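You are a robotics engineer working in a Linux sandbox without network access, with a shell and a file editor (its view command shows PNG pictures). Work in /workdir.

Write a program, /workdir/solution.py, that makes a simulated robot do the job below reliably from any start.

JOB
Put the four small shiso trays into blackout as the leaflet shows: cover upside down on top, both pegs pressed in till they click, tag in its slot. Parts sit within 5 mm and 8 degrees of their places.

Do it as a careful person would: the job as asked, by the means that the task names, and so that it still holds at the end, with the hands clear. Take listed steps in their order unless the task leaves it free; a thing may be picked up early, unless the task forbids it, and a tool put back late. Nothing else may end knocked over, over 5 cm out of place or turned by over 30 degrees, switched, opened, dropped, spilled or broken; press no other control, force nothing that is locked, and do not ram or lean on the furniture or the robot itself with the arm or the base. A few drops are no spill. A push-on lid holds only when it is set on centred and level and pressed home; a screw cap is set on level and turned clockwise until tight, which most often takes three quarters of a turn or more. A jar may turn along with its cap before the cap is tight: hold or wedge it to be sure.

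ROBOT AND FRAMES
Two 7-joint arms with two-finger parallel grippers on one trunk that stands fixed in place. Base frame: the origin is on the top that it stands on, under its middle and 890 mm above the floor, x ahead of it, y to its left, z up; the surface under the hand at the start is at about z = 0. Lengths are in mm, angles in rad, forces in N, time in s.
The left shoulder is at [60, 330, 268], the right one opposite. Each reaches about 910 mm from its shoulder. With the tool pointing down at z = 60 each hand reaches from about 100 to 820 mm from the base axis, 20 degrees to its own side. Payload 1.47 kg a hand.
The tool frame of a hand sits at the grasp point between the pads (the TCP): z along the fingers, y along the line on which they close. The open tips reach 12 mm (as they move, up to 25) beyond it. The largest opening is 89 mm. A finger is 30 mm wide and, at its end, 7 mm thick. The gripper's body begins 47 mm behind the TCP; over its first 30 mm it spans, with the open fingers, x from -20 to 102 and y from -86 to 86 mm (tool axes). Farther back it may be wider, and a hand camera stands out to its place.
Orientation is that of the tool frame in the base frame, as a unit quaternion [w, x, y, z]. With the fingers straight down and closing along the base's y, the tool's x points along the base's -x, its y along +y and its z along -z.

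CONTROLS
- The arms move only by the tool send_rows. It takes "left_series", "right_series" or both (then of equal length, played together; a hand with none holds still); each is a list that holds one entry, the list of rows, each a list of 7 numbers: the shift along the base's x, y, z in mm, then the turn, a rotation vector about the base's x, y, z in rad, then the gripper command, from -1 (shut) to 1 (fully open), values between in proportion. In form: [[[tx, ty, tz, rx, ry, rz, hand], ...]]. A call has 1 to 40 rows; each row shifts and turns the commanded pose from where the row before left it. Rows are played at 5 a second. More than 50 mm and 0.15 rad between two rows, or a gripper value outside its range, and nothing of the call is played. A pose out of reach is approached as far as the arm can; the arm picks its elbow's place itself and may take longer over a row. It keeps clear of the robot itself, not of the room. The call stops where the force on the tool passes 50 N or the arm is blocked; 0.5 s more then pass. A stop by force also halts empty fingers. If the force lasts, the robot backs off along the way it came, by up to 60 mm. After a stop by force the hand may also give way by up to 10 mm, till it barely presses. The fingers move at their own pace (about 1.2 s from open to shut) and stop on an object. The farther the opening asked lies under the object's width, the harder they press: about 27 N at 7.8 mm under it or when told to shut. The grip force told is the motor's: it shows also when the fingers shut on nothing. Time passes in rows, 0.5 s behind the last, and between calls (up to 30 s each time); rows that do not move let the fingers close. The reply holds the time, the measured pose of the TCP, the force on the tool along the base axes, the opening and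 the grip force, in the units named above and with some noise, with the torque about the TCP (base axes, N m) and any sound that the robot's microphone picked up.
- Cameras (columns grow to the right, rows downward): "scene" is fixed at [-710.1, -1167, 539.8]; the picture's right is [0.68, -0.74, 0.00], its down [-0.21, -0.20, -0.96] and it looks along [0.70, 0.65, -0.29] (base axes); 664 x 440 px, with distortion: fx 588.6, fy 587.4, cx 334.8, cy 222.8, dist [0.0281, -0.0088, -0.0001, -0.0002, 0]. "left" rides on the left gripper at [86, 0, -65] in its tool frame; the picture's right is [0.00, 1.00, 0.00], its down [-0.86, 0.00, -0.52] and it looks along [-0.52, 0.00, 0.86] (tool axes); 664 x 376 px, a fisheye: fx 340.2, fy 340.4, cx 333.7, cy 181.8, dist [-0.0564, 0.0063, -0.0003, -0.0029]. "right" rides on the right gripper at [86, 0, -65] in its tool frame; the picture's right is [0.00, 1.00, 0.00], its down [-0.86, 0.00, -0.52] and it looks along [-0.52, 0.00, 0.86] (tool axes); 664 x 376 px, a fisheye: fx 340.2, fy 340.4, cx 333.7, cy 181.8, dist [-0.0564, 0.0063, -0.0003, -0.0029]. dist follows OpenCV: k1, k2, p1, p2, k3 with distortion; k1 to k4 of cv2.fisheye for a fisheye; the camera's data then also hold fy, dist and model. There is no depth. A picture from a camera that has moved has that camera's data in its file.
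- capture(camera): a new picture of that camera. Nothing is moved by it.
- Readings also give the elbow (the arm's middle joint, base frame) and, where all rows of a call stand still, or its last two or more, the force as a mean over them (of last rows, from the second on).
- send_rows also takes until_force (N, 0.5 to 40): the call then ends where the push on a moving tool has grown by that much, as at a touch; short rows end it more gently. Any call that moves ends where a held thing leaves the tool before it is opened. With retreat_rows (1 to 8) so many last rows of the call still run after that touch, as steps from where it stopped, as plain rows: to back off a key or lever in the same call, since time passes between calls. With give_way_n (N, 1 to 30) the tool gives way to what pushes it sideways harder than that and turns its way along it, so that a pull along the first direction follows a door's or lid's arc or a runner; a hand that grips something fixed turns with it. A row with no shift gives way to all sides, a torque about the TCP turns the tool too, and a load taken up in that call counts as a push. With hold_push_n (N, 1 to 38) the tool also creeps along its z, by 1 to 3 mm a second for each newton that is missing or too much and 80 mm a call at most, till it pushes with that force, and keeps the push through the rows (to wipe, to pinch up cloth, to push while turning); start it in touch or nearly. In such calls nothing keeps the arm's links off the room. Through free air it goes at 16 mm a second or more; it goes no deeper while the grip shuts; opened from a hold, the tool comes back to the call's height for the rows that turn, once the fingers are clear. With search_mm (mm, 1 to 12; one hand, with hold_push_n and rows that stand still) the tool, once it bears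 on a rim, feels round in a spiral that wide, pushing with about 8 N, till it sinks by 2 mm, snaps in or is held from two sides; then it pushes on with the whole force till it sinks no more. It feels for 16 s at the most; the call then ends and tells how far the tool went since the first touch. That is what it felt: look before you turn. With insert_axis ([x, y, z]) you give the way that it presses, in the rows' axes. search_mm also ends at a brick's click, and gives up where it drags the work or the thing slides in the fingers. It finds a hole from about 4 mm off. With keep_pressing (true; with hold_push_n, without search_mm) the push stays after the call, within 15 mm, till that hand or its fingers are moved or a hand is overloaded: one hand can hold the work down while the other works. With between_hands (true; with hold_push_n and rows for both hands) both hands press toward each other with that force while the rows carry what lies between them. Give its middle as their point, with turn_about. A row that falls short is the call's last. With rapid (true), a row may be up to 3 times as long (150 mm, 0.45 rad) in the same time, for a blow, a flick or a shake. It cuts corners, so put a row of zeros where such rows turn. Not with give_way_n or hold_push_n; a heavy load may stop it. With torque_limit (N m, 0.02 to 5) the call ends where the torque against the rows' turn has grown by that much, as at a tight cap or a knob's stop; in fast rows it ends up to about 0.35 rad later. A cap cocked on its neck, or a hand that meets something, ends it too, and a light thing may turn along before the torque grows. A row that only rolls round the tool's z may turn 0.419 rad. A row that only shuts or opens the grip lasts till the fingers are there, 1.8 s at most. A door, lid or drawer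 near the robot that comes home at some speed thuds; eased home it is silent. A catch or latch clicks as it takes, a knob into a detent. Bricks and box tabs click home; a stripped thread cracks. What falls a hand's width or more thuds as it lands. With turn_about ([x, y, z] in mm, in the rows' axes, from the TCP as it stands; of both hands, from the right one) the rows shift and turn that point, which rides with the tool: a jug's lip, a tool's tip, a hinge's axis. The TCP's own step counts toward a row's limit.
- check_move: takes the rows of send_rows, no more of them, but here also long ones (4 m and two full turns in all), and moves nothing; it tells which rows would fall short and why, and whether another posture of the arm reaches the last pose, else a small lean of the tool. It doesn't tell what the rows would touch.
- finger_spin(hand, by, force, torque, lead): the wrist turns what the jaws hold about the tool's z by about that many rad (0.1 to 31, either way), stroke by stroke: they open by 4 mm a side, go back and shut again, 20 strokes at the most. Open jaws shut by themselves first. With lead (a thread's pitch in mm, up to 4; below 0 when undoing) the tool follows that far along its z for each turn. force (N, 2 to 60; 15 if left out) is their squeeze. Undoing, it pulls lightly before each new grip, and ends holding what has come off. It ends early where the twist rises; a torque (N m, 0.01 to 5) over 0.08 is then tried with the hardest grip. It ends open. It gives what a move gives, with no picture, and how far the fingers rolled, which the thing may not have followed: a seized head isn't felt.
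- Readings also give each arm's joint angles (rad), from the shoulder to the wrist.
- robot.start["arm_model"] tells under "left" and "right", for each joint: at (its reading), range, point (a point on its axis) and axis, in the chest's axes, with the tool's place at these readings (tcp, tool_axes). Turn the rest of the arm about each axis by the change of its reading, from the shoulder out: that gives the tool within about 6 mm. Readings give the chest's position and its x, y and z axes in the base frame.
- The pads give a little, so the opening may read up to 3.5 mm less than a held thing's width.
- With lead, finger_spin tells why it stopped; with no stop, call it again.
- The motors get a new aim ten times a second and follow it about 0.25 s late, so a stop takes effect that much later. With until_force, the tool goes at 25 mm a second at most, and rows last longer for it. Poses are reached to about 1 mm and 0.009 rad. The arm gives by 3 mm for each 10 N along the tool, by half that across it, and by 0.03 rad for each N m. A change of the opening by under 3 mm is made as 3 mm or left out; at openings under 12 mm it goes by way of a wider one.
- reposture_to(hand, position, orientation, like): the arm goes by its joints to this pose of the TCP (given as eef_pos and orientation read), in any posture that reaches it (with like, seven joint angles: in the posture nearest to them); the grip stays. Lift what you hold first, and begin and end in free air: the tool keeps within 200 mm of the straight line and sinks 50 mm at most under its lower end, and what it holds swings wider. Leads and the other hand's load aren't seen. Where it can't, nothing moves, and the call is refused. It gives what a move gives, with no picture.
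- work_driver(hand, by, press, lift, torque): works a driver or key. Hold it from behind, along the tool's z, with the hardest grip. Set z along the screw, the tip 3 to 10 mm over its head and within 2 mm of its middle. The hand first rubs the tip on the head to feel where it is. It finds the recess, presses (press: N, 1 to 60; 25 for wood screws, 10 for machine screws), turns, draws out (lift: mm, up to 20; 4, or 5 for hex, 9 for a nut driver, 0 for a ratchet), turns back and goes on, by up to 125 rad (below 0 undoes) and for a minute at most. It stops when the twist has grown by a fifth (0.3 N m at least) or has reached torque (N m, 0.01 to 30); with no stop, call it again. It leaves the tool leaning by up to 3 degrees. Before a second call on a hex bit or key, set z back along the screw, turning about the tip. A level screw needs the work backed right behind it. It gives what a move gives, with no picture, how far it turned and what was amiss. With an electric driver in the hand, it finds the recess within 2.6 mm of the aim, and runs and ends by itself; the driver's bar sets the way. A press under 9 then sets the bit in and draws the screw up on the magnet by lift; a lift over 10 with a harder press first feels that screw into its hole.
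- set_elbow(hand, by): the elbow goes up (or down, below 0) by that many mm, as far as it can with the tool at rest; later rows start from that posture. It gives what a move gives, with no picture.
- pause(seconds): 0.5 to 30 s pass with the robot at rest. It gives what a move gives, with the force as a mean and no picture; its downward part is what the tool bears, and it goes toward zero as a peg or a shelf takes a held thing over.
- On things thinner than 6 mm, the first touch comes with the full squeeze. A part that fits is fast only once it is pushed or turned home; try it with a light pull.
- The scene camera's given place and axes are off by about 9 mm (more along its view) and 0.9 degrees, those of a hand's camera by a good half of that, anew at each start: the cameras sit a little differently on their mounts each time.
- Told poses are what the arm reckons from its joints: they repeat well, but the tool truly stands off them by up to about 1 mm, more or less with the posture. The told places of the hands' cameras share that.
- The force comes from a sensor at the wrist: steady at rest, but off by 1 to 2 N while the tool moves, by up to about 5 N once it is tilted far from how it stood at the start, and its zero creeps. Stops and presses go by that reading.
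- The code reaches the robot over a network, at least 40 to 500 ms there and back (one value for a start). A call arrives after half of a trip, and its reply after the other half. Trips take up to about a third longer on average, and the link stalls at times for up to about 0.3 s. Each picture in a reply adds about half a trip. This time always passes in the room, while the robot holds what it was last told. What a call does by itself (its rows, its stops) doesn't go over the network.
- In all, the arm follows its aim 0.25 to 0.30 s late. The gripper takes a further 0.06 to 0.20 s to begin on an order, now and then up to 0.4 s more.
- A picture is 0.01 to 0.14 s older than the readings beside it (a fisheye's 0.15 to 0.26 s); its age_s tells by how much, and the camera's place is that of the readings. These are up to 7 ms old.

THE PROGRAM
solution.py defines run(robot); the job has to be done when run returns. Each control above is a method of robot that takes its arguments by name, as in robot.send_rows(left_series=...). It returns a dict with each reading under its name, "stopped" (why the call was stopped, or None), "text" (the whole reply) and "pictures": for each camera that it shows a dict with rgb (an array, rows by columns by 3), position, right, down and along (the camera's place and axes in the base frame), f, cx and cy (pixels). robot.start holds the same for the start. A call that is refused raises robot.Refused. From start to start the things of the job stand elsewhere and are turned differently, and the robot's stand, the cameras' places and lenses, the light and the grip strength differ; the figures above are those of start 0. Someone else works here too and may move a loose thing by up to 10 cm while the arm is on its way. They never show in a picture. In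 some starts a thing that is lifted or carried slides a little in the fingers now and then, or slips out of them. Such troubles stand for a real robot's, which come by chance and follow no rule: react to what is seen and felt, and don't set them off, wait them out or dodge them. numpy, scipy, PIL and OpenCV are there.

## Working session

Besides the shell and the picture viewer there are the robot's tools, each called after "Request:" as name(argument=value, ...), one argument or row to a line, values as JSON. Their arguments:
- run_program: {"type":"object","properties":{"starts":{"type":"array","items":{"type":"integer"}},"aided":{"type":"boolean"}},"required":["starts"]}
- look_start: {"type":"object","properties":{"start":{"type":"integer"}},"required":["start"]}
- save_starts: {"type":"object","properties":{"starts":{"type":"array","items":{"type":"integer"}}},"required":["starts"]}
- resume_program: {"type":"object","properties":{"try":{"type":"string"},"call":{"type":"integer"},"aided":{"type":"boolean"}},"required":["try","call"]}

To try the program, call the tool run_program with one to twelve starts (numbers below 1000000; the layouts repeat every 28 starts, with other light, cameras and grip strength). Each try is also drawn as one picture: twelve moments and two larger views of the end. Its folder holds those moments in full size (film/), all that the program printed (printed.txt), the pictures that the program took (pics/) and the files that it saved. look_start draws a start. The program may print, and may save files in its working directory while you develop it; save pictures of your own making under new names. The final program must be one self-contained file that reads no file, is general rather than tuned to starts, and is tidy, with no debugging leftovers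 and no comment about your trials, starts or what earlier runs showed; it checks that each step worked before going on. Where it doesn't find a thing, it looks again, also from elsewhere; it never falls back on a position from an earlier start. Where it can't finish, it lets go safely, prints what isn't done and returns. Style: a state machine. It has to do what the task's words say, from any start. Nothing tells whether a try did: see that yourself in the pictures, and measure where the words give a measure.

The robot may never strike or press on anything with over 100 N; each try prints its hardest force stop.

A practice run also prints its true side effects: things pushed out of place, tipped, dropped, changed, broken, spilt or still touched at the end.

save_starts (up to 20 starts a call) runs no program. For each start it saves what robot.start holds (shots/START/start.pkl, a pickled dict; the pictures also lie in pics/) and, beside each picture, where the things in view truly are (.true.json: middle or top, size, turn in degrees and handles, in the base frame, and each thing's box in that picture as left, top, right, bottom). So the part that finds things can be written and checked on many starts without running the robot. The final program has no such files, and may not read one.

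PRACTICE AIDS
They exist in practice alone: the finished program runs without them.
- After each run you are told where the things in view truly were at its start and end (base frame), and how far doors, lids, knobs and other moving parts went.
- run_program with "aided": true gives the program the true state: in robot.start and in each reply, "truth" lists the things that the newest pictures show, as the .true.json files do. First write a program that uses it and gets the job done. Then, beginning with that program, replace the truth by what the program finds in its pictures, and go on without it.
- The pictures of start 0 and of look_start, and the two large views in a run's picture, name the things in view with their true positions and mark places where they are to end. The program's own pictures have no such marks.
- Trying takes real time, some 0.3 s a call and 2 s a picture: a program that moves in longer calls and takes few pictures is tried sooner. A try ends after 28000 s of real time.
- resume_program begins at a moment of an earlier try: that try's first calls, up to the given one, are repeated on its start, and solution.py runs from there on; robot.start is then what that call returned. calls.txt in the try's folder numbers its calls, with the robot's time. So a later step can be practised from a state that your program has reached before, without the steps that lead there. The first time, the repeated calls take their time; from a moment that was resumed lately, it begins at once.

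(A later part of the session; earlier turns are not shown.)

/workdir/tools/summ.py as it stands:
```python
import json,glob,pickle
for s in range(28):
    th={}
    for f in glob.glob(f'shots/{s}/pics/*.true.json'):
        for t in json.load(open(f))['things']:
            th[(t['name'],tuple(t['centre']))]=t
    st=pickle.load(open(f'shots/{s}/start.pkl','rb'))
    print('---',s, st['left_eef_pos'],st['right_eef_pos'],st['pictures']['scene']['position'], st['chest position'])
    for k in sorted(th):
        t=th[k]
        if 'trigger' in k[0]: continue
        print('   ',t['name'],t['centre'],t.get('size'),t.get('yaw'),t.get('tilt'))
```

View /workdir/view/m.png

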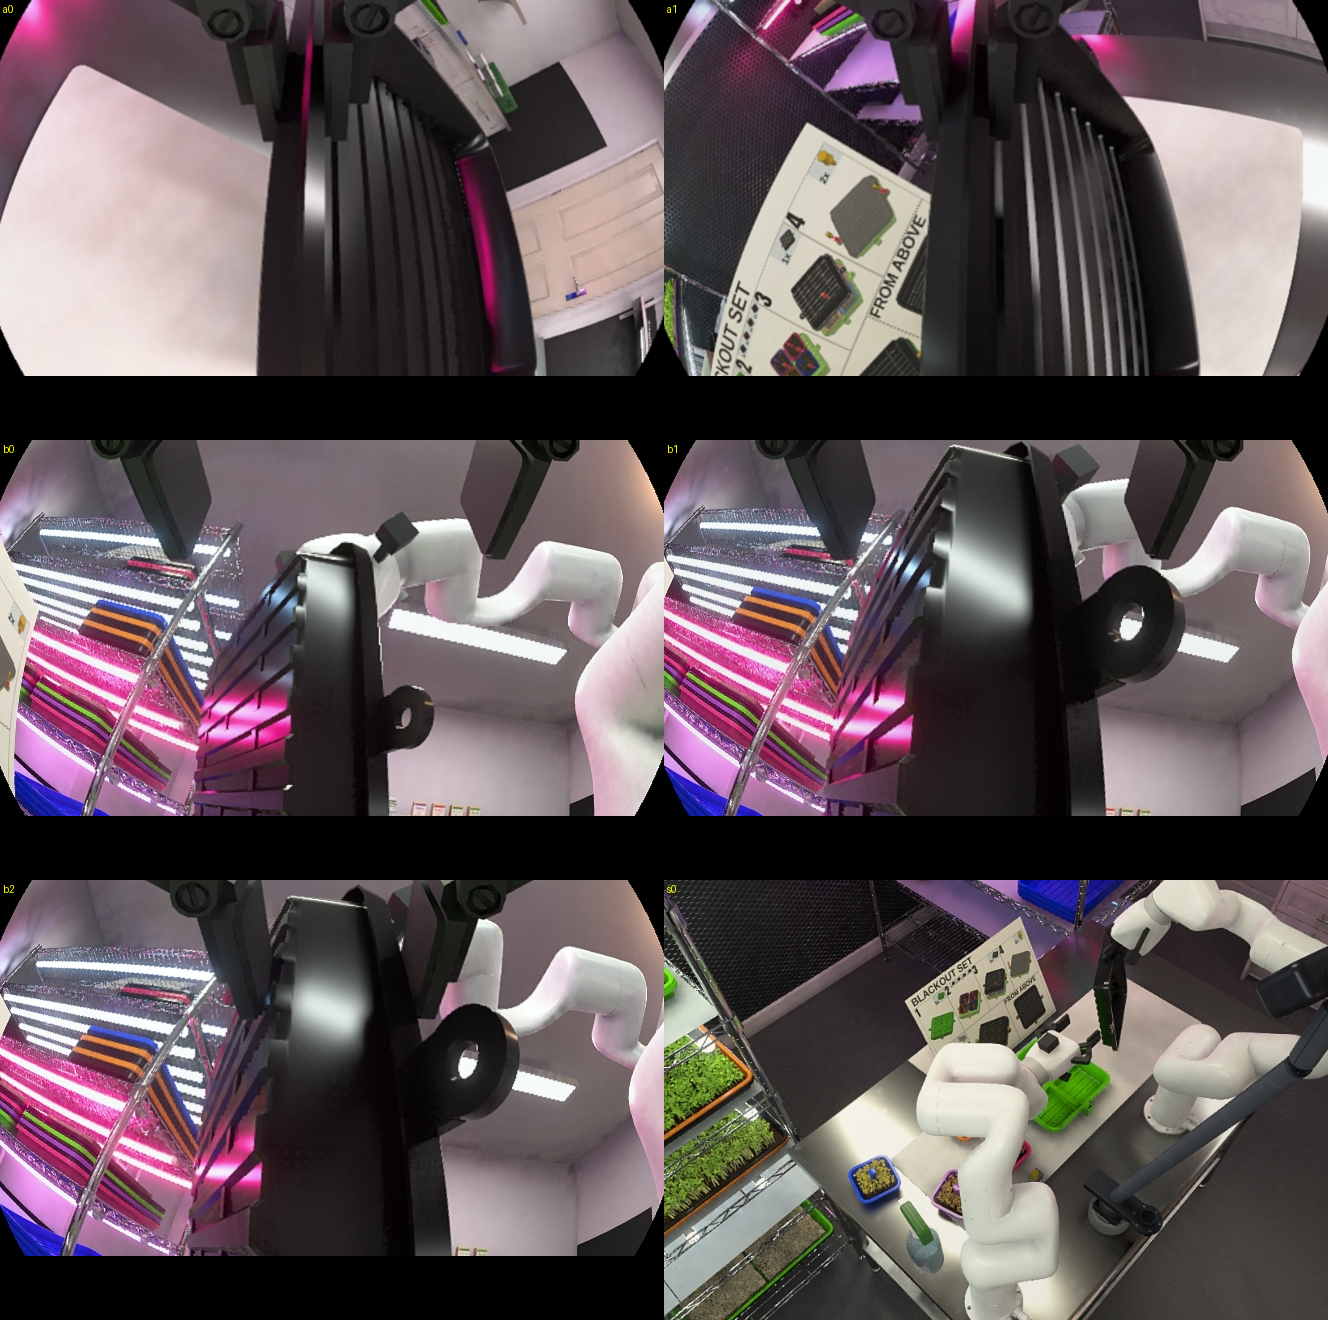

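View /workdir/runs/010_start3/film.png

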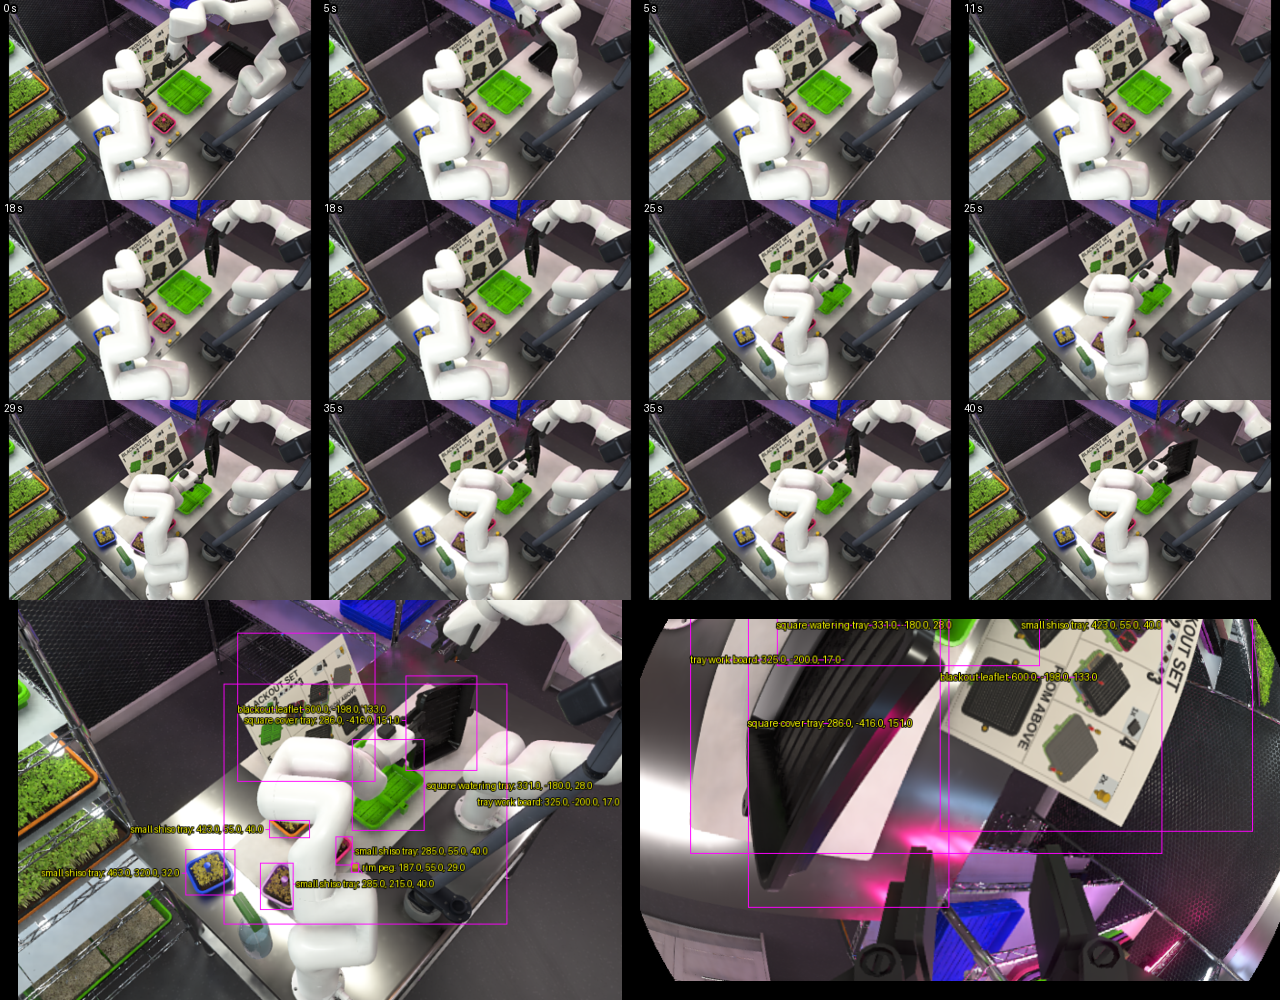

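```bash
cd /workdir
python3 tools/summ.py
```

```text
--- 0 [418.6, 198.2, 319.3] [358.5, -157.3, 335.5] [ -710.1 -1167.    539.8] [0.3, -0.1, 268.1]
    blackout leaflet [595.0, -203.0, 133.0] [420.0, 193.0, 265.0] -91.0 0
    crop tag [182.0, 189.0, 37.0] [46.0, 3.0, 50.0] -90.0 0
    misting bottle [239.0, 363.0, 114.0] [98.0, 72.0, 229.0] 170.0 0
    rim peg [185.0, -7.0, 17.0] [18.0, 18.0, 36.0] 174.0 90
    rim peg [209.0, 110.0, 17.0] [18.0, 18.0, 36.0] -83.0 90
    small shiso tray [280.0, 44.0, 40.0] [107.0, 107.0, 63.0] 91.0 0
    small shiso tray [280.0, 184.0, 40.0] [107.0, 107.0, 63.0] -91.0 0
    small shiso tray [418.0, 44.0, 40.0] [107.0, 107.0, 63.0] 0.0 0
    small shiso tray [479.0, 182.0, 40.0] [107.0, 107.0, 63.0] 108.0 0
    square cover tray [295.0, -588.0, 28.0] [294.0, 240.0, 40.0] -157.0 0
    square watering tray [326.0, -191.0, 28.0] [294.0, 258.0, 40.0] -90.0 0
    tray work board [319.0, -211.0, 17.0] [920.0, 320.0, 34.0] -90.0 0
--- 1 [339.9, 193.4, 348.5] [372.4, -123.4, 321.1] [ -39.8 -290.8 1196.3] [-0.0, -0.0, 267.9]
    blackout leaflet [595.0, -200.0, 133.0] [420.0, 193.0, 265.0] -90.0 0
    crop tag [187.0, 200.0, 37.0] [46.0, 3.0, 50.0] -90.0 0
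    misting bottle [239.0, 363.0, 114.0] [98.0, 72.0, 229.0] 170.0 0
    rim peg [171.0, 19.0, 17.0] [18.0, 18.0, 36.0] 17.0 90
    rim peg [185.0, 145.0, 17.0] [18.0, 18.0, 36.0] 152.0 90
    small shiso tray [285.0, 55.0, 40.0] [107.0, 107.0, 63.0] 91.0 0
    small shiso tray [285.0, 195.0, 40.0] [107.0, 107.0, 63.0] -91.0 0
    small shiso tray [423.0, 55.0, 40.0] [107.0, 107.0, 63.0] 0.0 0
    small shiso tray [499.0, 314.0, 32.0] [107.0, 107.0, 63.0] 169.0 0
    square cover tray [284.0, -564.0, 28.0] [294.0, 240.0, 40.0] -22.0 0
    square watering tray [331.0, -180.0, 28.0] [294.0, 258.0, 40.0] -90.0 0
    tray work board [325.0, -200.0, 17.0] [920.0, 320.0, 34.0] -90.0 0
--- 2 [489.6, 452.9, 325.0] [389.1, -46.2, 293.1] [ -571.3 -1648.    652.7] [-0.1, 0.1, 268.0]
    blackout leaflet [595.0, -150.0, 133.0] [420.0, 193.0, 265.0] -90.0 0
    crop tag [186.0, 259.0, 37.0] [46.0, 3.0, 50.0] -91.0 0
    misting bottle [239.0, 413.0, 114.0] [98.0, 72.0, 229.0] 170.0 0
    rim peg [148.0, 121.0, 9.0] [18.0, 18.0, 36.0] -179.0 90
    rim peg [185.0, 174.0, 29.0] [18.0, 18.0, 36.0] -91.0 0
    small shiso tray [282.0, 113.0, 40.0] [107.0, 107.0, 63.0] 90.0 0
    small shiso tray [342.0, 289.0, 40.0] [107.0, 107.0, 63.0] 4.0 0
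    small shiso tray [420.0, 111.0, 40.0] [107.0, 107.0, 63.0] -1.0 0
    small shiso tray [501.0, 285.0, 38.0] [107.0, 107.0, 63.0] 14.0 8
    square cover tray [369.0, -530.0, 28.0] [294.0, 240.0, 40.0] -180.0 0
    square watering tray [325.0, -123.0, 28.0] [294.0, 258.0, 40.0] -91.0 0
    tray work board [318.0, -143.0, 17.0] [920.0, 320.0, 34.0] -91.0 0
--- 3 [341.0, 192.6, 337.2] [371.9, -124.3, 320.9] [-192.5  584.8 1284.3] [0.1, -0.1, 267.9]
    blackout leaflet [600.0, -198.0, 133.0] [420.0, 193.0, 265.0] -89.0 0
    crop tag [187.0, 200.0, 37.0] [46.0, 3.0, 50.0] -90.0 0
    misting bottle [239.0, 363.0, 114.0] [98.0, 72.0, 229.0] 170.0 0
    rim peg [187.0, 55.0, 29.0] [18.0, 18.0, 36.0] -90.0 0
    rim peg [187.0, 115.0, 29.0] [18.0, 18.0, 36.0] -90.0 0
    small shiso tray [285.0, 55.0, 40.0] [107.0, 107.0, 63.0] 91.0 0
    small shiso tray [285.0, 215.0, 40.0] [107.0, 107.0, 63.0] -76.0 0
    small shiso tray [423.0, 55.0, 40.0] [107.0, 107.0, 63.0] 0.0 0
    small shiso tray [463.0, 320.0, 32.0] [107.0, 107.0, 63.0] -106.0 0
    square cover tray [276.0, -580.0, 28.0] [294.0, 240.0, 40.0] 89.0 0
    square watering tray [331.0, -180.0, 28.0] [294.0, 258.0, 40.0] -90.0 0
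    tray work board [325.0, -200.0, 17.0] [920.0, 320.0, 34.0] -90.0 0
--- 4 [334.8, 319.4, 362.3] [462.0, -27.0, 359.8] [ -33.9  126.1 1145. ] [-0.0, -0.2, 268.0]
    blackout leaflet [595.0, -100.0, 133.0] [420.0, 193.0, 265.0] -90.0 0
    crop tag [187.0, 300.0, 37.0] [46.0, 3.0, 50.0] -90.0 0
    misting bottle [239.0, 463.0, 114.0] [98.0, 72.0, 229.0] 170.0 0
    rim peg [187.0, 117.0, 17.0] [18.0, 18.0, 36.0] -106.0 90
    rim peg [187.0, 215.0, 29.0] [18.0, 18.0, 36.0] -90.0 0
    small shiso tray [285.0, 155.0, 40.0] [107.0, 107.0, 63.0] 91.0 0
    small shiso tray [350.0, 305.0, 40.0] [107.0, 107.0, 63.0] 71.0 0
    small shiso tray [423.0, 155.0, 40.0] [107.0, 107.0, 63.0] 0.0 0
    small shiso tray [503.0, 331.0, 37.0] [107.0, 107.0, 63.0] -6.0 8
    square cover tray [307.0, -485.0, 28.0] [294.0, 240.0, 40.0] -161.0 0
    square watering tray [318.0, -75.0, 28.0] [294.0, 258.0, 40.0] 8.0 0
    tray work board [325.0, -100.0, 17.0] [920.0, 320.0, 34.0] -90.0 0
--- 5 [421.6, 190.4, 310.1] [444.2, -131.7, 276.7] [-214.3  291.6  948.3] [-0.1, 0.0, 268.0]
    blackout leaflet [602.0, -206.0, 133.0] [420.0, 193.0, 265.0] -89.0 0
    crop tag [187.0, 200.0, 37.0] [46.0, 3.0, 50.0] -90.0 0
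    misting bottle [239.0, 363.0, 114.0] [98.0, 72.0, 229.0] 170.0 0
    rim peg [187.0, 115.0, 29.0] [18.0, 18.0, 36.0] -90.0 0
    rim peg [208.0, 53.0, 17.0] [18.0, 18.0, 36.0] 169.0 90
    small shiso tray [285.0, 195.0, 40.0] [107.0, 107.0, 63.0] -91.0 0
    small shiso tray [295.0, 38.0, 40.0] [107.0, 107.0, 63.0] -176.0 0
    small shiso tray [471.0, 101.0, 40.0] [107.0, 107.0, 63.0] 161.0 0
    small shiso tray [578.0, 274.0, 32.0] [107.0, 107.0, 63.0] 165.0 0
    square cover tray [313.0, -570.0, 28.0] [294.0, 240.0, 40.0] 92.0 0
    square watering tray [324.0, -210.0, 28.0] [294.0, 258.0, 40.0] 86.0 0
    tray work board [325.0, -200.0, 17.0] [920.0, 320.0, 34.0] -90.0 0
--- 6 [431.0, 474.0, 287.8] [388.4, -50.6, 323.9] [-16.8 775.  786.5] [-0.0, 0.1, 268.0]
    blackout leaflet [595.0, -100.0, 133.0] [420.0, 193.0, 265.0] -90.0 0
    crop tag [187.0, 300.0, 37.0] [46.0, 3.0, 50.0] -90.0 0
    misting bottle [239.0, 463.0, 114.0] [98.0, 72.0, 229.0] 170.0 0
    rim peg [178.0, 115.0, 17.0] [18.0, 18.0, 36.0] 157.0 90
    rim peg [187.0, 215.0, 29.0] [18.0, 18.0, 36.0] -90.0 0
    small shiso tray [285.0, 155.0, 40.0] [107.0, 107.0, 63.0] 91.0 0
    small shiso tray [285.0, 295.0, 40.0] [107.0, 107.0, 63.0] -91.0 0
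    small shiso tray [467.0, 177.0, 40.0] [107.0, 107.0, 63.0] 1.0 0
    small shiso tray [472.0, 336.0, 40.0] [107.0, 107.0, 63.0] 60.0 0
    square cover tray [320.0, -503.0, 28.0] [294.0, 240.0, 40.0] -150.0 0
    square watering tray [291.0, -102.0, 28.0] [294.0, 258.0, 40.0] -165.0 0
    tray work board [325.0, -100.0, 17.0] [920.0, 320.0, 34.0] -90.0 0
--- 7 [67.9, 730.2, 337.4] [389.7, 36.6, 331.6] [ -42.2  -43.8 1218.9] [-0.0, 0.0, 268.0]
    blackout leaflet [595.0, 100.0, 133.0] [420.0, 193.0, 265.0] -90.0 0
    crop tag [185.0, 498.0, 37.0] [46.0, 3.0, 50.0] -91.0 0
    misting bottle [239.0, 663.0, 114.0] [98.0, 72.0, 229.0] 170.0 0
    rim peg [183.0, 413.0, 29.0] [18.0, 18.0, 36.0] -91.0 0
    rim peg [192.0, 254.0, 17.0] [18.0, 18.0, 36.0] 109.0 90
    small shiso tray [279.0, 351.0, 40.0] [107.0, 107.0, 63.0] 90.0 0
    small shiso tray [290.0, 517.0, 40.0] [107.0, 107.0, 63.0] -100.0 0
    small shiso tray [417.0, 347.0, 40.0] [107.0, 107.0, 63.0] -1.0 0
    small shiso tray [474.0, 543.0, 40.0] [107.0, 107.0, 63.0] -31.0 0
    square cover tray [287.0, -300.0, 28.0] [294.0, 240.0, 40.0] -97.0 0
    square watering tray [261.0, 65.0, 28.0] [294.0, 258.0, 40.0] -166.0 0
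    tray work board [313.0, 95.0, 17.0] [920.0, 320.0, 34.0] -91.0 0
--- 8 [418.8, 197.4, 287.7] [364.6, -142.8, 342.8] [ -49.3 -529.1 1153. ] [0.0, 0.1, 267.8]
    blackout leaflet [597.0, -290.0, 133.0] [420.0, 193.0, 265.0] -89.0 0
    crop tag [179.0, 166.0, 37.0] [46.0, 3.0, 50.0] -90.0 0
    misting bottle [239.0, 363.0, 114.0] [98.0, 72.0, 229.0] 170.0 0
    rim peg [191.0, -12.0, 17.0] [18.0, 18.0, 36.0] -62.0 90
    rim peg [208.0, 42.0, 17.0] [18.0, 18.0, 36.0] -177.0 90
    small shiso tray [277.0, 21.0, 40.0] [107.0, 107.0, 63.0] 91.0 0
    small shiso tray [314.0, 197.0, 40.0] [107.0, 107.0, 63.0] -88.0 0
    small shiso tray [415.0, 21.0, 40.0] [107.0, 107.0, 63.0] 0.0 0
    small shiso tray [467.0, 221.0, 40.0] [107.0, 107.0, 63.0] 92.0 0
    square cover tray [318.0, -603.0, 28.0] [294.0, 240.0, 40.0] -75.0 0
    square watering tray [324.0, -214.0, 28.0] [294.0, 258.0, 40.0] -90.0 0
    tray work board [318.0, -234.0, 17.0] [920.0, 320.0, 34.0] -90.0 0
--- 9 [424.7, 184.4, 280.2] [417.8, -199.2, 311.5] [-111.9 -134.9 1068. ] [0.1, -0.0, 268.0]
    blackout leaflet [595.0, -200.0, 133.0] [420.0, 193.0, 265.0] -90.0 0
    crop tag [187.0, 200.0, 37.0] [46.0, 3.0, 50.0] -90.0 0
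    misting bottle [239.0, 363.0, 114.0] [98.0, 72.0, 229.0] 170.0 0
    rim peg [170.0, -84.0, 17.0] [18.0, 18.0, 36.0] -179.0 90
    rim peg [187.0, 55.0, 29.0] [18.0, 18.0, 36.0] 15.0 0
    small shiso tray [285.0, 55.0, 40.0] [107.0, 107.0, 63.0] 91.0 0
    small shiso tray [285.0, 195.0, 40.0] [107.0, 107.0, 63.0] -91.0 0
    small shiso tray [423.0, 55.0, 40.0] [107.0, 107.0, 63.0] 0.0 0
    small shiso tray [545.0, 220.0, 32.0] [107.0, 107.0, 63.0] 85.0 0
    square cover tray [259.0, -502.0, 28.0] [294.0, 240.0, 40.0] -179.0 0
    square watering tray [331.0, -180.0, 28.0] [294.0, 258.0, 40.0] -90.0 0
    tray work board [325.0, -200.0, 17.0] [920.0, 320.0, 34.0] -90.0 0
--- 10 [407.7, 218.8, 261.0] [364.0, -143.9, 341.3] [ -84.7 -141.  1191. ] [-0.0, 0.0, 268.1]
    blackout leaflet [595.0, -200.0, 133.0] [420.0, 193.0, 265.0] -90.0 0
    crop tag [187.0, 200.0, 37.0] [46.0, 3.0, 50.0] -90.0 0
    misting bottle [239.0, 363.0, 114.0] [98.0, 72.0, 229.0] 170.0 0
    rim peg [171.0, -142.0, 17.0] [18.0, 18.0, 36.0] -128.0 90
    rim peg [176.0, 2.0, 17.0] [18.0, 18.0, 36.0] 95.0 92
    small shiso tray [262.0, 68.0, 40.0] [107.0, 107.0, 63.0] 176.0 0
    small shiso tray [285.0, 195.0, 40.0] [107.0, 107.0, 63.0] -91.0 0
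    small shiso tray [423.0, 55.0, 40.0] [107.0, 107.0, 63.0] 0.0 0
    small shiso tray [427.0, 268.0, 39.0] [107.0, 107.0, 63.0] -85.0 11
    square cover tray [379.0, -572.0, 28.0] [294.0, 240.0, 40.0] 179.0 0
    square watering tray [331.0, -180.0, 28.0] [294.0, 258.0, 40.0] -90.0 0
    tray work board [325.0, -200.0, 17.0] [920.0, 320.0, 34.0] -90.0 0
--- 11 [353.3, 168.3, 352.6] [379.6, -94.7, 306.1] [-381.4  390.   826.7] [-0.1, 0.2, 267.8]
    blackout leaflet [604.0, -219.0, 133.0] [420.0, 193.0, 265.0] -90.0 0
    crop tag [187.0, 200.0, 37.0] [46.0, 3.0, 50.0] -90.0 0
    misting bottle [239.0, 363.0, 114.0] [98.0, 72.0, 229.0] 170.0 0
    rim peg [187.0, 55.0, 29.0] [18.0, 18.0, 36.0] -90.0 0
    rim peg [187.0, 115.0, 29.0] [18.0, 18.0, 36.0] -90.0 0
    small shiso tray [285.0, 55.0, 40.0] [107.0, 107.0, 63.0] 91.0 0
    small shiso tray [285.0, 195.0, 40.0] [107.0, 107.0, 63.0] -91.0 0
    small shiso tray [422.0, 270.0, 38.0] [107.0, 107.0, 63.0] 14.0 9
    small shiso tray [423.0, 55.0, 40.0] [107.0, 107.0, 63.0] 0.0 0
    square cover tray [298.0, -580.0, 28.0] [294.0, 240.0, 40.0] -70.0 0
    square watering tray [331.0, -180.0, 28.0] [294.0, 258.0, 40.0] -90.0 0
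    tray work board [325.0, -200.0, 17.0] [920.0, 320.0, 34.0] -90.0 0
--- 12 [406.9, 344.9, 305.4] [388.1, -54.8, 355.5] [ -97.4  -17.7 1147.3] [0.0, 0.2, 268.0]
    blackout leaflet [602.0, -87.0, 133.0] [420.0, 193.0, 265.0] -91.0 0
    crop tag [184.0, 278.0, 37.0] [46.0, 3.0, 50.0] -91.0 0
    misting bottle [239.0, 463.0, 114.0] [98.0, 72.0, 229.0] 170.0 0
    rim peg [182.0, 193.0, 29.0] [18.0, 18.0, 36.0] -91.0 0
    rim peg [189.0, 83.0, 17.0] [18.0, 18.0, 36.0] 155.0 90
    small shiso tray [278.0, 131.0, 40.0] [107.0, 107.0, 63.0] 90.0 0
    small shiso tray [281.0, 271.0, 40.0] [107.0, 107.0, 63.0] -92.0 0
    small shiso tray [416.0, 128.0, 40.0] [107.0, 107.0, 63.0] -1.0 0
    small shiso tray [476.0, 282.0, 40.0] [107.0, 107.0, 63.0] 121.0 0
    square cover tray [290.0, -515.0, 28.0] [294.0, 240.0, 40.0] 70.0 0
    square watering tray [246.0, -120.0, 28.0] [294.0, 258.0, 40.0] -175.0 0
    tray work board [312.0, -125.0, 17.0] [920.0, 320.0, 34.0] -91.0 0
--- 13 [410.8, 213.0, 288.1] [375.4, -110.7, 326.0] [-178.5  275.5 1027.1] [0.0, -0.2, 268.1]
    blackout leaflet [595.0, -200.0, 133.0] [420.0, 193.0, 265.0] -90.0 0
    crop tag [187.0, 200.0, 37.0] [46.0, 3.0, 50.0] -90.0 0
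    misting bottle [239.0, 363.0, 114.0] [98.0, 72.0, 229.0] 170.0 0
    rim peg [186.0, -4.0, 17.0] [18.0, 18.0, 36.0] -171.0 90
    rim peg [187.0, 115.0, 29.0] [18.0, 18.0, 36.0] -90.0 0
    small shiso tray [285.0, 55.0, 40.0] [107.0, 107.0, 63.0] 91.0 0
    small shiso tray [285.0, 195.0, 40.0] [107.0, 107.0, 63.0] -91.0 0
    small shiso tray [423.0, 55.0, 40.0] [107.0, 107.0, 63.0] 0.0 0
    small shiso tray [475.0, 245.0, 40.0] [107.0, 107.0, 63.0] -166.0 0
    square cover tray [342.0, -604.0, 28.0] [294.0, 240.0, 40.0] 15.0 0
    square watering tray [292.0, -189.0, 28.0] [294.0, 258.0, 40.0] 9.0 0
    tray work board [325.0, -200.0, 17.0] [920.0, 320.0, 34.0] -90.0 0
--- 14 [419.2, 263.3, 347.0] [460.7, -47.7, 347.0] [ 12.4 887.2 456.1] [0.1, -0.1, 267.8]
    blackout leaflet [595.0, -150.0, 133.0] [420.0, 193.0, 265.0] -90.0 0
    crop tag [187.0, 250.0, 37.0] [46.0, 3.0, 50.0] -90.0 0
    misting bottle [239.0, 413.0, 114.0] [98.0, 72.0, 229.0] 170.0 0
    rim peg [187.0, 165.0, 29.0] [18.0, 18.0, 36.0] -90.0 0
    rim peg [204.0, 77.0, 17.0] [18.0, 18.0, 36.0] 98.0 90
    small shiso tray [285.0, 105.0, 40.0] [107.0, 107.0, 63.0] 91.0 0
    small shiso tray [285.0, 245.0, 40.0] [107.0, 107.0, 63.0] -91.0 0
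    small shiso tray [423.0, 105.0, 40.0] [107.0, 107.0, 63.0] 0.0 0
    small shiso tray [460.0, 340.0, 37.0] [107.0, 107.0, 63.0] -133.0 6
    square cover tray [345.0, -541.0, 28.0] [294.0, 240.0, 40.0] 157.0 0
    square watering tray [331.0, -130.0, 28.0] [294.0, 258.0, 40.0] -90.0 0
    tray work board [325.0, -150.0, 17.0] [920.0, 320.0, 34.0] -90.0 0
--- 15 [432.7, 164.1, 285.9] [374.3, -114.8, 313.0] [ -72.8  -53.2 1137.9] [0.1, -0.2, 267.9]
    blackout leaflet [595.0, -200.0, 133.0] [420.0, 193.0, 265.0] -90.0 0
    crop tag [185.0, 207.0, 37.0] [46.0, 3.0, 50.0] -90.0 0
    misting bottle [239.0, 363.0, 114.0] [98.0, 72.0, 229.0] 170.0 0
    rim peg [173.0, -81.0, 17.0] [18.0, 18.0, 36.0] -147.0 90
    rim peg [185.0, 122.0, 29.0] [18.0, 18.0, 36.0] -90.0 0
    small shiso tray [282.0, 61.0, 40.0] [107.0, 107.0, 63.0] 91.0 0
    small shiso tray [283.0, 201.0, 40.0] [107.0, 107.0, 63.0] -91.0 0
    small shiso tray [414.0, 223.0, 40.0] [107.0, 107.0, 63.0] 96.0 0
    small shiso tray [420.0, 60.0, 40.0] [107.0, 107.0, 63.0] 0.0 0
    square cover tray [293.0, -509.0, 28.0] [294.0, 240.0, 40.0] -161.0 0
    square watering tray [326.0, -174.0, 28.0] [294.0, 258.0, 40.0] -90.0 0
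    tray work board [320.0, -194.0, 17.0] [920.0, 320.0, 34.0] -90.0 0
--- 16 [440.8, 301.7, 264.9] [376.5, -108.5, 300.4] [-116.8  -21.7 1129.9] [0.0, 0.1, 268.0]
    blackout leaflet [599.0, -135.0, 133.0] [420.0, 193.0, 265.0] -90.0 0
    crop tag [184.0, 245.0, 37.0] [46.0, 3.0, 50.0] -91.0 0
    misting bottle [239.0, 413.0, 114.0] [98.0, 72.0, 229.0] 170.0 0
    rim peg [183.0, 100.0, 29.0] [18.0, 18.0, 36.0] -91.0 0
    rim peg [183.0, 160.0, 29.0] [18.0, 18.0, 36.0] -91.0 0
    small shiso tray [281.0, 99.0, 40.0] [107.0, 107.0, 63.0] 90.0 0
    small shiso tray [282.0, 239.0, 40.0] [107.0, 107.0, 63.0] -92.0 0
    small shiso tray [419.0, 98.0, 40.0] [107.0, 107.0, 63.0] -1.0 0
    small shiso tray [419.0, 221.0, 40.0] [107.0, 107.0, 63.0] -89.0 0
    square cover tray [287.0, -501.0, 28.0] [294.0, 240.0, 40.0] -110.0 0
    square watering tray [307.0, -137.0, 28.0] [294.0, 258.0, 40.0] 100.0 0
    tray work board [318.0, -156.0, 17.0] [920.0, 320.0, 34.0] -91.0 0
--- 17 [68.0, 730.5, 362.3] [454.5, 88.4, 253.5] [-377.   849.3  740. ] [-0.0, 0.0, 268.2]
    blackout leaflet [597.0, 260.0, 133.0] [420.0, 193.0, 265.0] -89.0 0
    crop tag [184.0, 631.0, 37.0] [46.0, 3.0, 50.0] -91.0 0
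    misting bottle [239.0, 763.0, 114.0] [98.0, 72.0, 229.0] 170.0 0
    rim peg [118.0, 475.0, 9.0] [18.0, 18.0, 36.0] -114.0 90
    rim peg [172.0, 584.0, 17.0] [18.0, 18.0, 36.0] -125.0 90
    small shiso tray [278.0, 484.0, 40.0] [107.0, 107.0, 63.0] 90.0 0
    small shiso tray [282.0, 624.0, 40.0] [107.0, 107.0, 63.0] -92.0 0
    small shiso tray [416.0, 480.0, 40.0] [107.0, 107.0, 63.0] -1.0 0
    small shiso tray [440.0, 721.0, 36.0] [107.0, 107.0, 63.0] 10.0 6
    square cover tray [244.0, -68.0, 28.0] [294.0, 240.0, 40.0] -6.0 0
    square watering tray [286.0, 259.0, 28.0] [294.0, 258.0, 40.0] 1.0 0
    tray work board [312.0, 228.0, 17.0] [920.0, 320.0, 34.0] -91.0 0
--- 18 [401.3, 352.6, 263.1] [460.4, -46.4, 352.6] [-104.9  -85.  1106. ] [-0.0, -0.1, 268.0]
    blackout leaflet [595.0, -100.0, 133.0] [420.0, 193.0, 265.0] -90.0 0
    crop tag [187.0, 300.0, 37.0] [46.0, 3.0, 50.0] -90.0 0
    misting bottle [239.0, 463.0, 114.0] [98.0, 72.0, 229.0] 170.0 0
    rim peg [176.0, 83.0, 17.0] [18.0, 18.0, 36.0] 164.0 90
    rim peg [187.0, 215.0, 29.0] [18.0, 18.0, 36.0] -90.0 0
    small shiso tray [285.0, 155.0, 40.0] [107.0, 107.0, 63.0] 91.0 0
    small shiso tray [285.0, 295.0, 40.0] [107.0, 107.0, 63.0] -91.0 0
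    small shiso tray [423.0, 155.0, 40.0] [107.0, 107.0, 63.0] 0.0 0
    small shiso tray [539.0, 300.0, 32.0] [107.0, 107.0, 63.0] 158.0 0
    square cover tray [313.0, -467.0, 28.0] [294.0, 240.0, 40.0] -169.0 0
    square watering tray [259.0, -121.0, 28.0] [294.0, 258.0, 40.0] -176.0 0
    tray work board [325.0, -100.0, 17.0] [920.0, 320.0, 34.0] -90.0 0
--- 19 [68.8, 730.3, 295.6] [462.2, 30.2, 290.9] [  39.3  494.6 1108.2] [0.1, -0.0, 268.1]
    blackout leaflet [600.0, 274.0, 133.0] [420.0, 193.0, 265.0] -90.0 0
    crop tag [184.0, 603.0, 37.0] [46.0, 3.0, 50.0] -90.0 0
    misting bottle [239.0, 763.0, 114.0] [98.0, 72.0, 229.0] 170.0 0
    rim peg [183.0, 458.0, 29.0] [18.0, 18.0, 36.0] -90.0 0
    rim peg [190.0, 392.0, 17.0] [18.0, 18.0, 36.0] 175.0 90
    small shiso tray [281.0, 457.0, 40.0] [107.0, 107.0, 63.0] 91.0 0
    small shiso tray [282.0, 597.0, 40.0] [107.0, 107.0, 63.0] -91.0 0
    small shiso tray [419.0, 457.0, 40.0] [107.0, 107.0, 63.0] 0.0 0
    small shiso tray [466.0, 616.0, 40.0] [107.0, 107.0, 63.0] -105.0 0
    square cover tray [232.0, -120.0, 28.0] [294.0, 240.0, 40.0] 2.0 0
    square watering tray [326.0, 222.0, 28.0] [294.0, 258.0, 40.0] -90.0 0
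    tray work board [320.0, 202.0, 17.0] [920.0, 320.0, 34.0] -90.0 0
--- 20 [452.8, 342.7, 266.1] [462.2, -19.2, 289.6] [ -77.4   33.2 1115. ] [0.0, 0.2, 267.9]
    blackout leaflet [595.0, -100.0, 133.0] [420.0, 193.0, 265.0] -90.0 0
    crop tag [187.0, 300.0, 37.0] [46.0, 3.0, 50.0] -90.0 0
    misting bottle [239.0, 463.0, 114.0] [98.0, 72.0, 229.0] 170.0 0
    rim peg [174.0, 63.0, 17.0] [18.0, 18.0, 36.0] -59.0 90
    rim peg [187.0, 215.0, 29.0] [18.0, 18.0, 36.0] -90.0 0
    small shiso tray [285.0, 155.0, 40.0] [107.0, 107.0, 63.0] 91.0 0
    small shiso tray [296.0, 345.0, 40.0] [107.0, 107.0, 63.0] -99.0 0
    small shiso tray [457.0, 189.0, 40.0] [107.0, 107.0, 63.0] 76.0 0
    small shiso tray [547.0, 331.0, 32.0] [107.0, 107.0, 63.0] 91.0 0
    square cover tray [321.0, -459.0, 28.0] [294.0, 240.0, 40.0] -91.0 0
    square watering tray [331.0, -80.0, 28.0] [294.0, 258.0, 40.0] -90.0 0
    tray work board [325.0, -100.0, 17.0] [920.0, 320.0, 34.0] -90.0 0
--- 21 [397.2, 236.5, 307.6] [374.8, -115.7, 306.6] [ 37.5 728.4 464.7] [-0.0, 0.1, 267.9]
    blackout leaflet [604.0, -180.0, 133.0] [420.0, 193.0, 265.0] -90.0 0
    crop tag [184.0, 207.0, 37.0] [46.0, 3.0, 50.0] -91.0 0
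    misting bottle [239.0, 363.0, 114.0] [98.0, 72.0, 229.0] 170.0 0
    rim peg [125.0, 62.0, 9.0] [18.0, 18.0, 36.0] -147.0 90
    rim peg [209.0, 101.0, 17.0] [18.0, 18.0, 36.0] 164.0 90
    small shiso tray [279.0, 60.0, 40.0] [107.0, 107.0, 63.0] 90.0 0
    small shiso tray [282.0, 200.0, 40.0] [107.0, 107.0, 63.0] -92.0 0
    small shiso tray [417.0, 57.0, 40.0] [107.0, 107.0, 63.0] -1.0 0
    small shiso tray [475.0, 228.0, 40.0] [107.0, 107.0, 63.0] -161.0 0
    square cover tray [318.0, -573.0, 28.0] [294.0, 240.0, 40.0] 89.0 0
    square watering tray [320.0, -176.0, 28.0] [294.0, 258.0, 40.0] -91.0 0
    tray work board [313.0, -196.0, 17.0] [920.0, 320.0, 34.0] -91.0 0
--- 22 [458.8, 263.8, 330.2] [440.5, -141.2, 282.3] [  39.2   15.9 1129.8] [0.1, -0.0, 268.0]
    blackout leaflet [604.0, -201.0, 133.0] [420.0, 193.0, 265.0] -90.0 0
    crop tag [187.0, 200.0, 37.0] [46.0, 3.0, 50.0] -90.0 0
    misting bottle [239.0, 363.0, 114.0] [98.0, 72.0, 229.0] 170.0 0
    rim peg [180.0, -52.0, 17.0] [18.0, 18.0, 36.0] -63.0 90
    rim peg [200.0, 26.0, 17.0] [18.0, 18.0, 36.0] -91.0 90
    small shiso tray [285.0, 55.0, 40.0] [107.0, 107.0, 63.0] 91.0 0
    small shiso tray [291.0, 243.0, 40.0] [107.0, 107.0, 63.0] 177.0 0
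    small shiso tray [423.0, 55.0, 40.0] [107.0, 107.0, 63.0] 0.0 0
    small shiso tray [478.0, 192.0, 40.0] [107.0, 107.0, 63.0] -162.0 0
    square cover tray [288.0, -493.0, 28.0] [294.0, 240.0, 40.0] -167.0 0
    square watering tray [331.0, -180.0, 28.0] [294.0, 258.0, 40.0] -90.0 0
    tray work board [325.0, -200.0, 17.0] [920.0, 320.0, 34.0] -90.0 0
--- 23 [444.9, 461.8, 272.5] [460.6, -44.4, 259.8] [ -21.4  154.5 1186. ] [-0.2, -0.0, 268.0]
    blackout leaflet [595.0, -100.0, 133.0] [420.0, 193.0, 265.0] -90.0 0
    crop tag [183.0, 304.0, 37.0] [46.0, 3.0, 50.0] -90.0 0
    misting bottle [239.0, 463.0, 114.0] [98.0, 72.0, 229.0] 170.0 0
    rim peg [131.0, 63.0, 9.0] [18.0, 18.0, 36.0] 12.0 90
    rim peg [182.0, 112.0, 17.0] [18.0, 18.0, 36.0] -47.0 90
    small shiso tray [280.0, 159.0, 40.0] [107.0, 107.0, 63.0] 91.0 0
    small shiso tray [281.0, 299.0, 40.0] [107.0, 107.0, 63.0] -91.0 0
    small shiso tray [418.0, 158.0, 40.0] [107.0, 107.0, 63.0] 0.0 0
    small shiso tray [458.0, 373.0, 38.0] [107.0, 107.0, 63.0] -172.0 10
    square cover tray [308.0, -500.0, 28.0] [294.0, 240.0, 40.0] -173.0 0
    square watering tray [326.0, -77.0, 28.0] [294.0, 258.0, 40.0] -90.0 0
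    tray work board [319.0, -97.0, 17.0] [920.0, 320.0, 34.0] -90.0 0
--- 24 [444.1, 127.0, 251.4] [419.6, -195.7, 295.7] [  -93.  -1065.8   695.4] [0.0, 0.2, 268.1]
    blackout leaflet [601.0, -215.0, 133.0] [420.0, 193.0, 265.0] -91.0 0
    crop tag [187.0, 200.0, 37.0] [46.0, 3.0, 50.0] -90.0 0
    misting bottle [239.0, 363.0, 114.0] [98.0, 72.0, 229.0] 170.0 0
    rim peg [178.0, -194.0, 17.0] [18.0, 18.0, 36.0] 36.0 90
    rim peg [181.0, 19.0, 17.0] [18.0, 18.0, 36.0] -143.0 90
    small shiso tray [285.0, 195.0, 40.0] [107.0, 107.0, 63.0] -91.0 0
    small shiso tray [296.0, 42.0, 40.0] [107.0, 107.0, 63.0] -172.0 0
    small shiso tray [423.0, 55.0, 40.0] [107.0, 107.0, 63.0] 0.0 0
    small shiso tray [450.0, 254.0, 40.0] [107.0, 107.0, 63.0] 140.0 0
    square cover tray [338.0, -572.0, 28.0] [294.0, 240.0, 40.0] -79.0 0
    square watering tray [331.0, -180.0, 28.0] [294.0, 258.0, 40.0] -90.0 0
    tray work board [325.0, -200.0, 17.0] [920.0, 320.0, 34.0] -90.0 0
--- 25 [68.0, 730.6, 325.1] [459.1, 52.8, 272.4] [-432.5 1372.2  423.7] [-0.0, 0.1, 268.0]
    blackout leaflet [595.0, 200.0, 133.0] [420.0, 193.0, 265.0] -90.0 0
    crop tag [187.0, 600.0, 37.0] [46.0, 3.0, 50.0] -90.0 0
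    misting bottle [239.0, 763.0, 114.0] [98.0, 72.0, 229.0] 170.0 0
    rim peg [187.0, 455.0, 29.0] [18.0, 18.0, 36.0] -90.0 0
    rim peg [187.0, 515.0, 29.0] [18.0, 18.0, 36.0] -90.0 0
    small shiso tray [285.0, 455.0, 40.0] [107.0, 107.0, 63.0] 91.0 0
    small shiso tray [285.0, 595.0, 40.0] [107.0, 107.0, 63.0] -91.0 0
    small shiso tray [426.0, 441.0, 40.0] [107.0, 107.0, 63.0] -97.0 0
    small shiso tray [452.0, 610.0, 40.0] [107.0, 107.0, 63.0] -56.0 0
    square cover tray [247.0, -114.0, 28.0] [294.0, 240.0, 40.0] -170.0 0
    square watering tray [331.0, 220.0, 28.0] [294.0, 258.0, 40.0] -90.0 0
    tray work board [325.0, 200.0, 17.0] [920.0, 320.0, 34.0] -90.0 0
--- 26 [359.2, 291.8, 324.0] [389.7, -38.1, 290.1] [ -45.9   15.8 1169.3] [-0.1, 0.2, 268.0]
    blackout leaflet [595.0, -100.0, 133.0] [420.0, 193.0, 265.0] -90.0 0
    crop tag [185.0, 255.0, 37.0] [46.0, 3.0, 50.0] -90.0 0
    misting bottle [239.0, 463.0, 114.0] [98.0, 72.0, 229.0] 170.0 0
    rim peg [191.0, 52.0, 17.0] [18.0, 18.0, 36.0] -117.0 90
    rim peg [209.0, 166.0, 17.0] [18.0, 18.0, 36.0] -17.0 90
    small shiso tray [283.0, 250.0, 40.0] [107.0, 107.0, 63.0] -91.0 0
    small shiso tray [284.0, 110.0, 40.0] [107.0, 107.0, 63.0] 91.0 0
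    small shiso tray [422.0, 110.0, 40.0] [107.0, 107.0, 63.0] 0.0 0
    small shiso tray [459.0, 275.0, 40.0] [107.0, 107.0, 63.0] -149.0 0
    square cover tray [327.0, -539.0, 28.0] [294.0, 240.0, 40.0] -8.0 0
    square watering tray [273.0, -150.0, 28.0] [294.0, 258.0, 40.0] 177.0 0
    tray work board [324.0, -145.0, 17.0] [920.0, 320.0, 34.0] -90.0 0
--- 27 [403.4, 323.7, 346.1] [448.0, -116.2, 281.9] [-269.3  637.7 1133.6] [0.1, 0.1, 268.0]
    blackout leaflet [595.0, -150.0, 133.0] [420.0, 193.0, 265.0] -90.0 0
    crop tag [187.0, 250.0, 37.0] [46.0, 3.0, 50.0] -90.0 0
    misting bottle [239.0, 413.0, 114.0] [98.0, 72.0, 229.0] 170.0 0
    rim peg [190.0, 63.0, 17.0] [18.0, 18.0, 36.0] -107.0 90
    rim peg [219.0, 108.0, 17.0] [18.0, 18.0, 36.0] -22.0 90
    small shiso tray [285.0, 105.0, 40.0] [107.0, 107.0, 63.0] 91.0 0
    small shiso tray [285.0, 245.0, 40.0] [107.0, 107.0, 63.0] -91.0 0
    small shiso tray [463.0, 135.0, 40.0] [107.0, 107.0, 63.0] -2.0 0
    small shiso tray [492.0, 277.0, 39.0] [107.0, 107.0, 63.0] -155.0 9
    square cover tray [309.0, -434.0, 28.0] [294.0, 240.0, 40.0] 179.0 0
    square watering tray [331.0, -130.0, 28.0] [294.0, 258.0, 40.0] -90.0 0
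    tray work board [325.0, -150.0, 17.0] [920.0, 320.0, 34.0] -90.0 0
```

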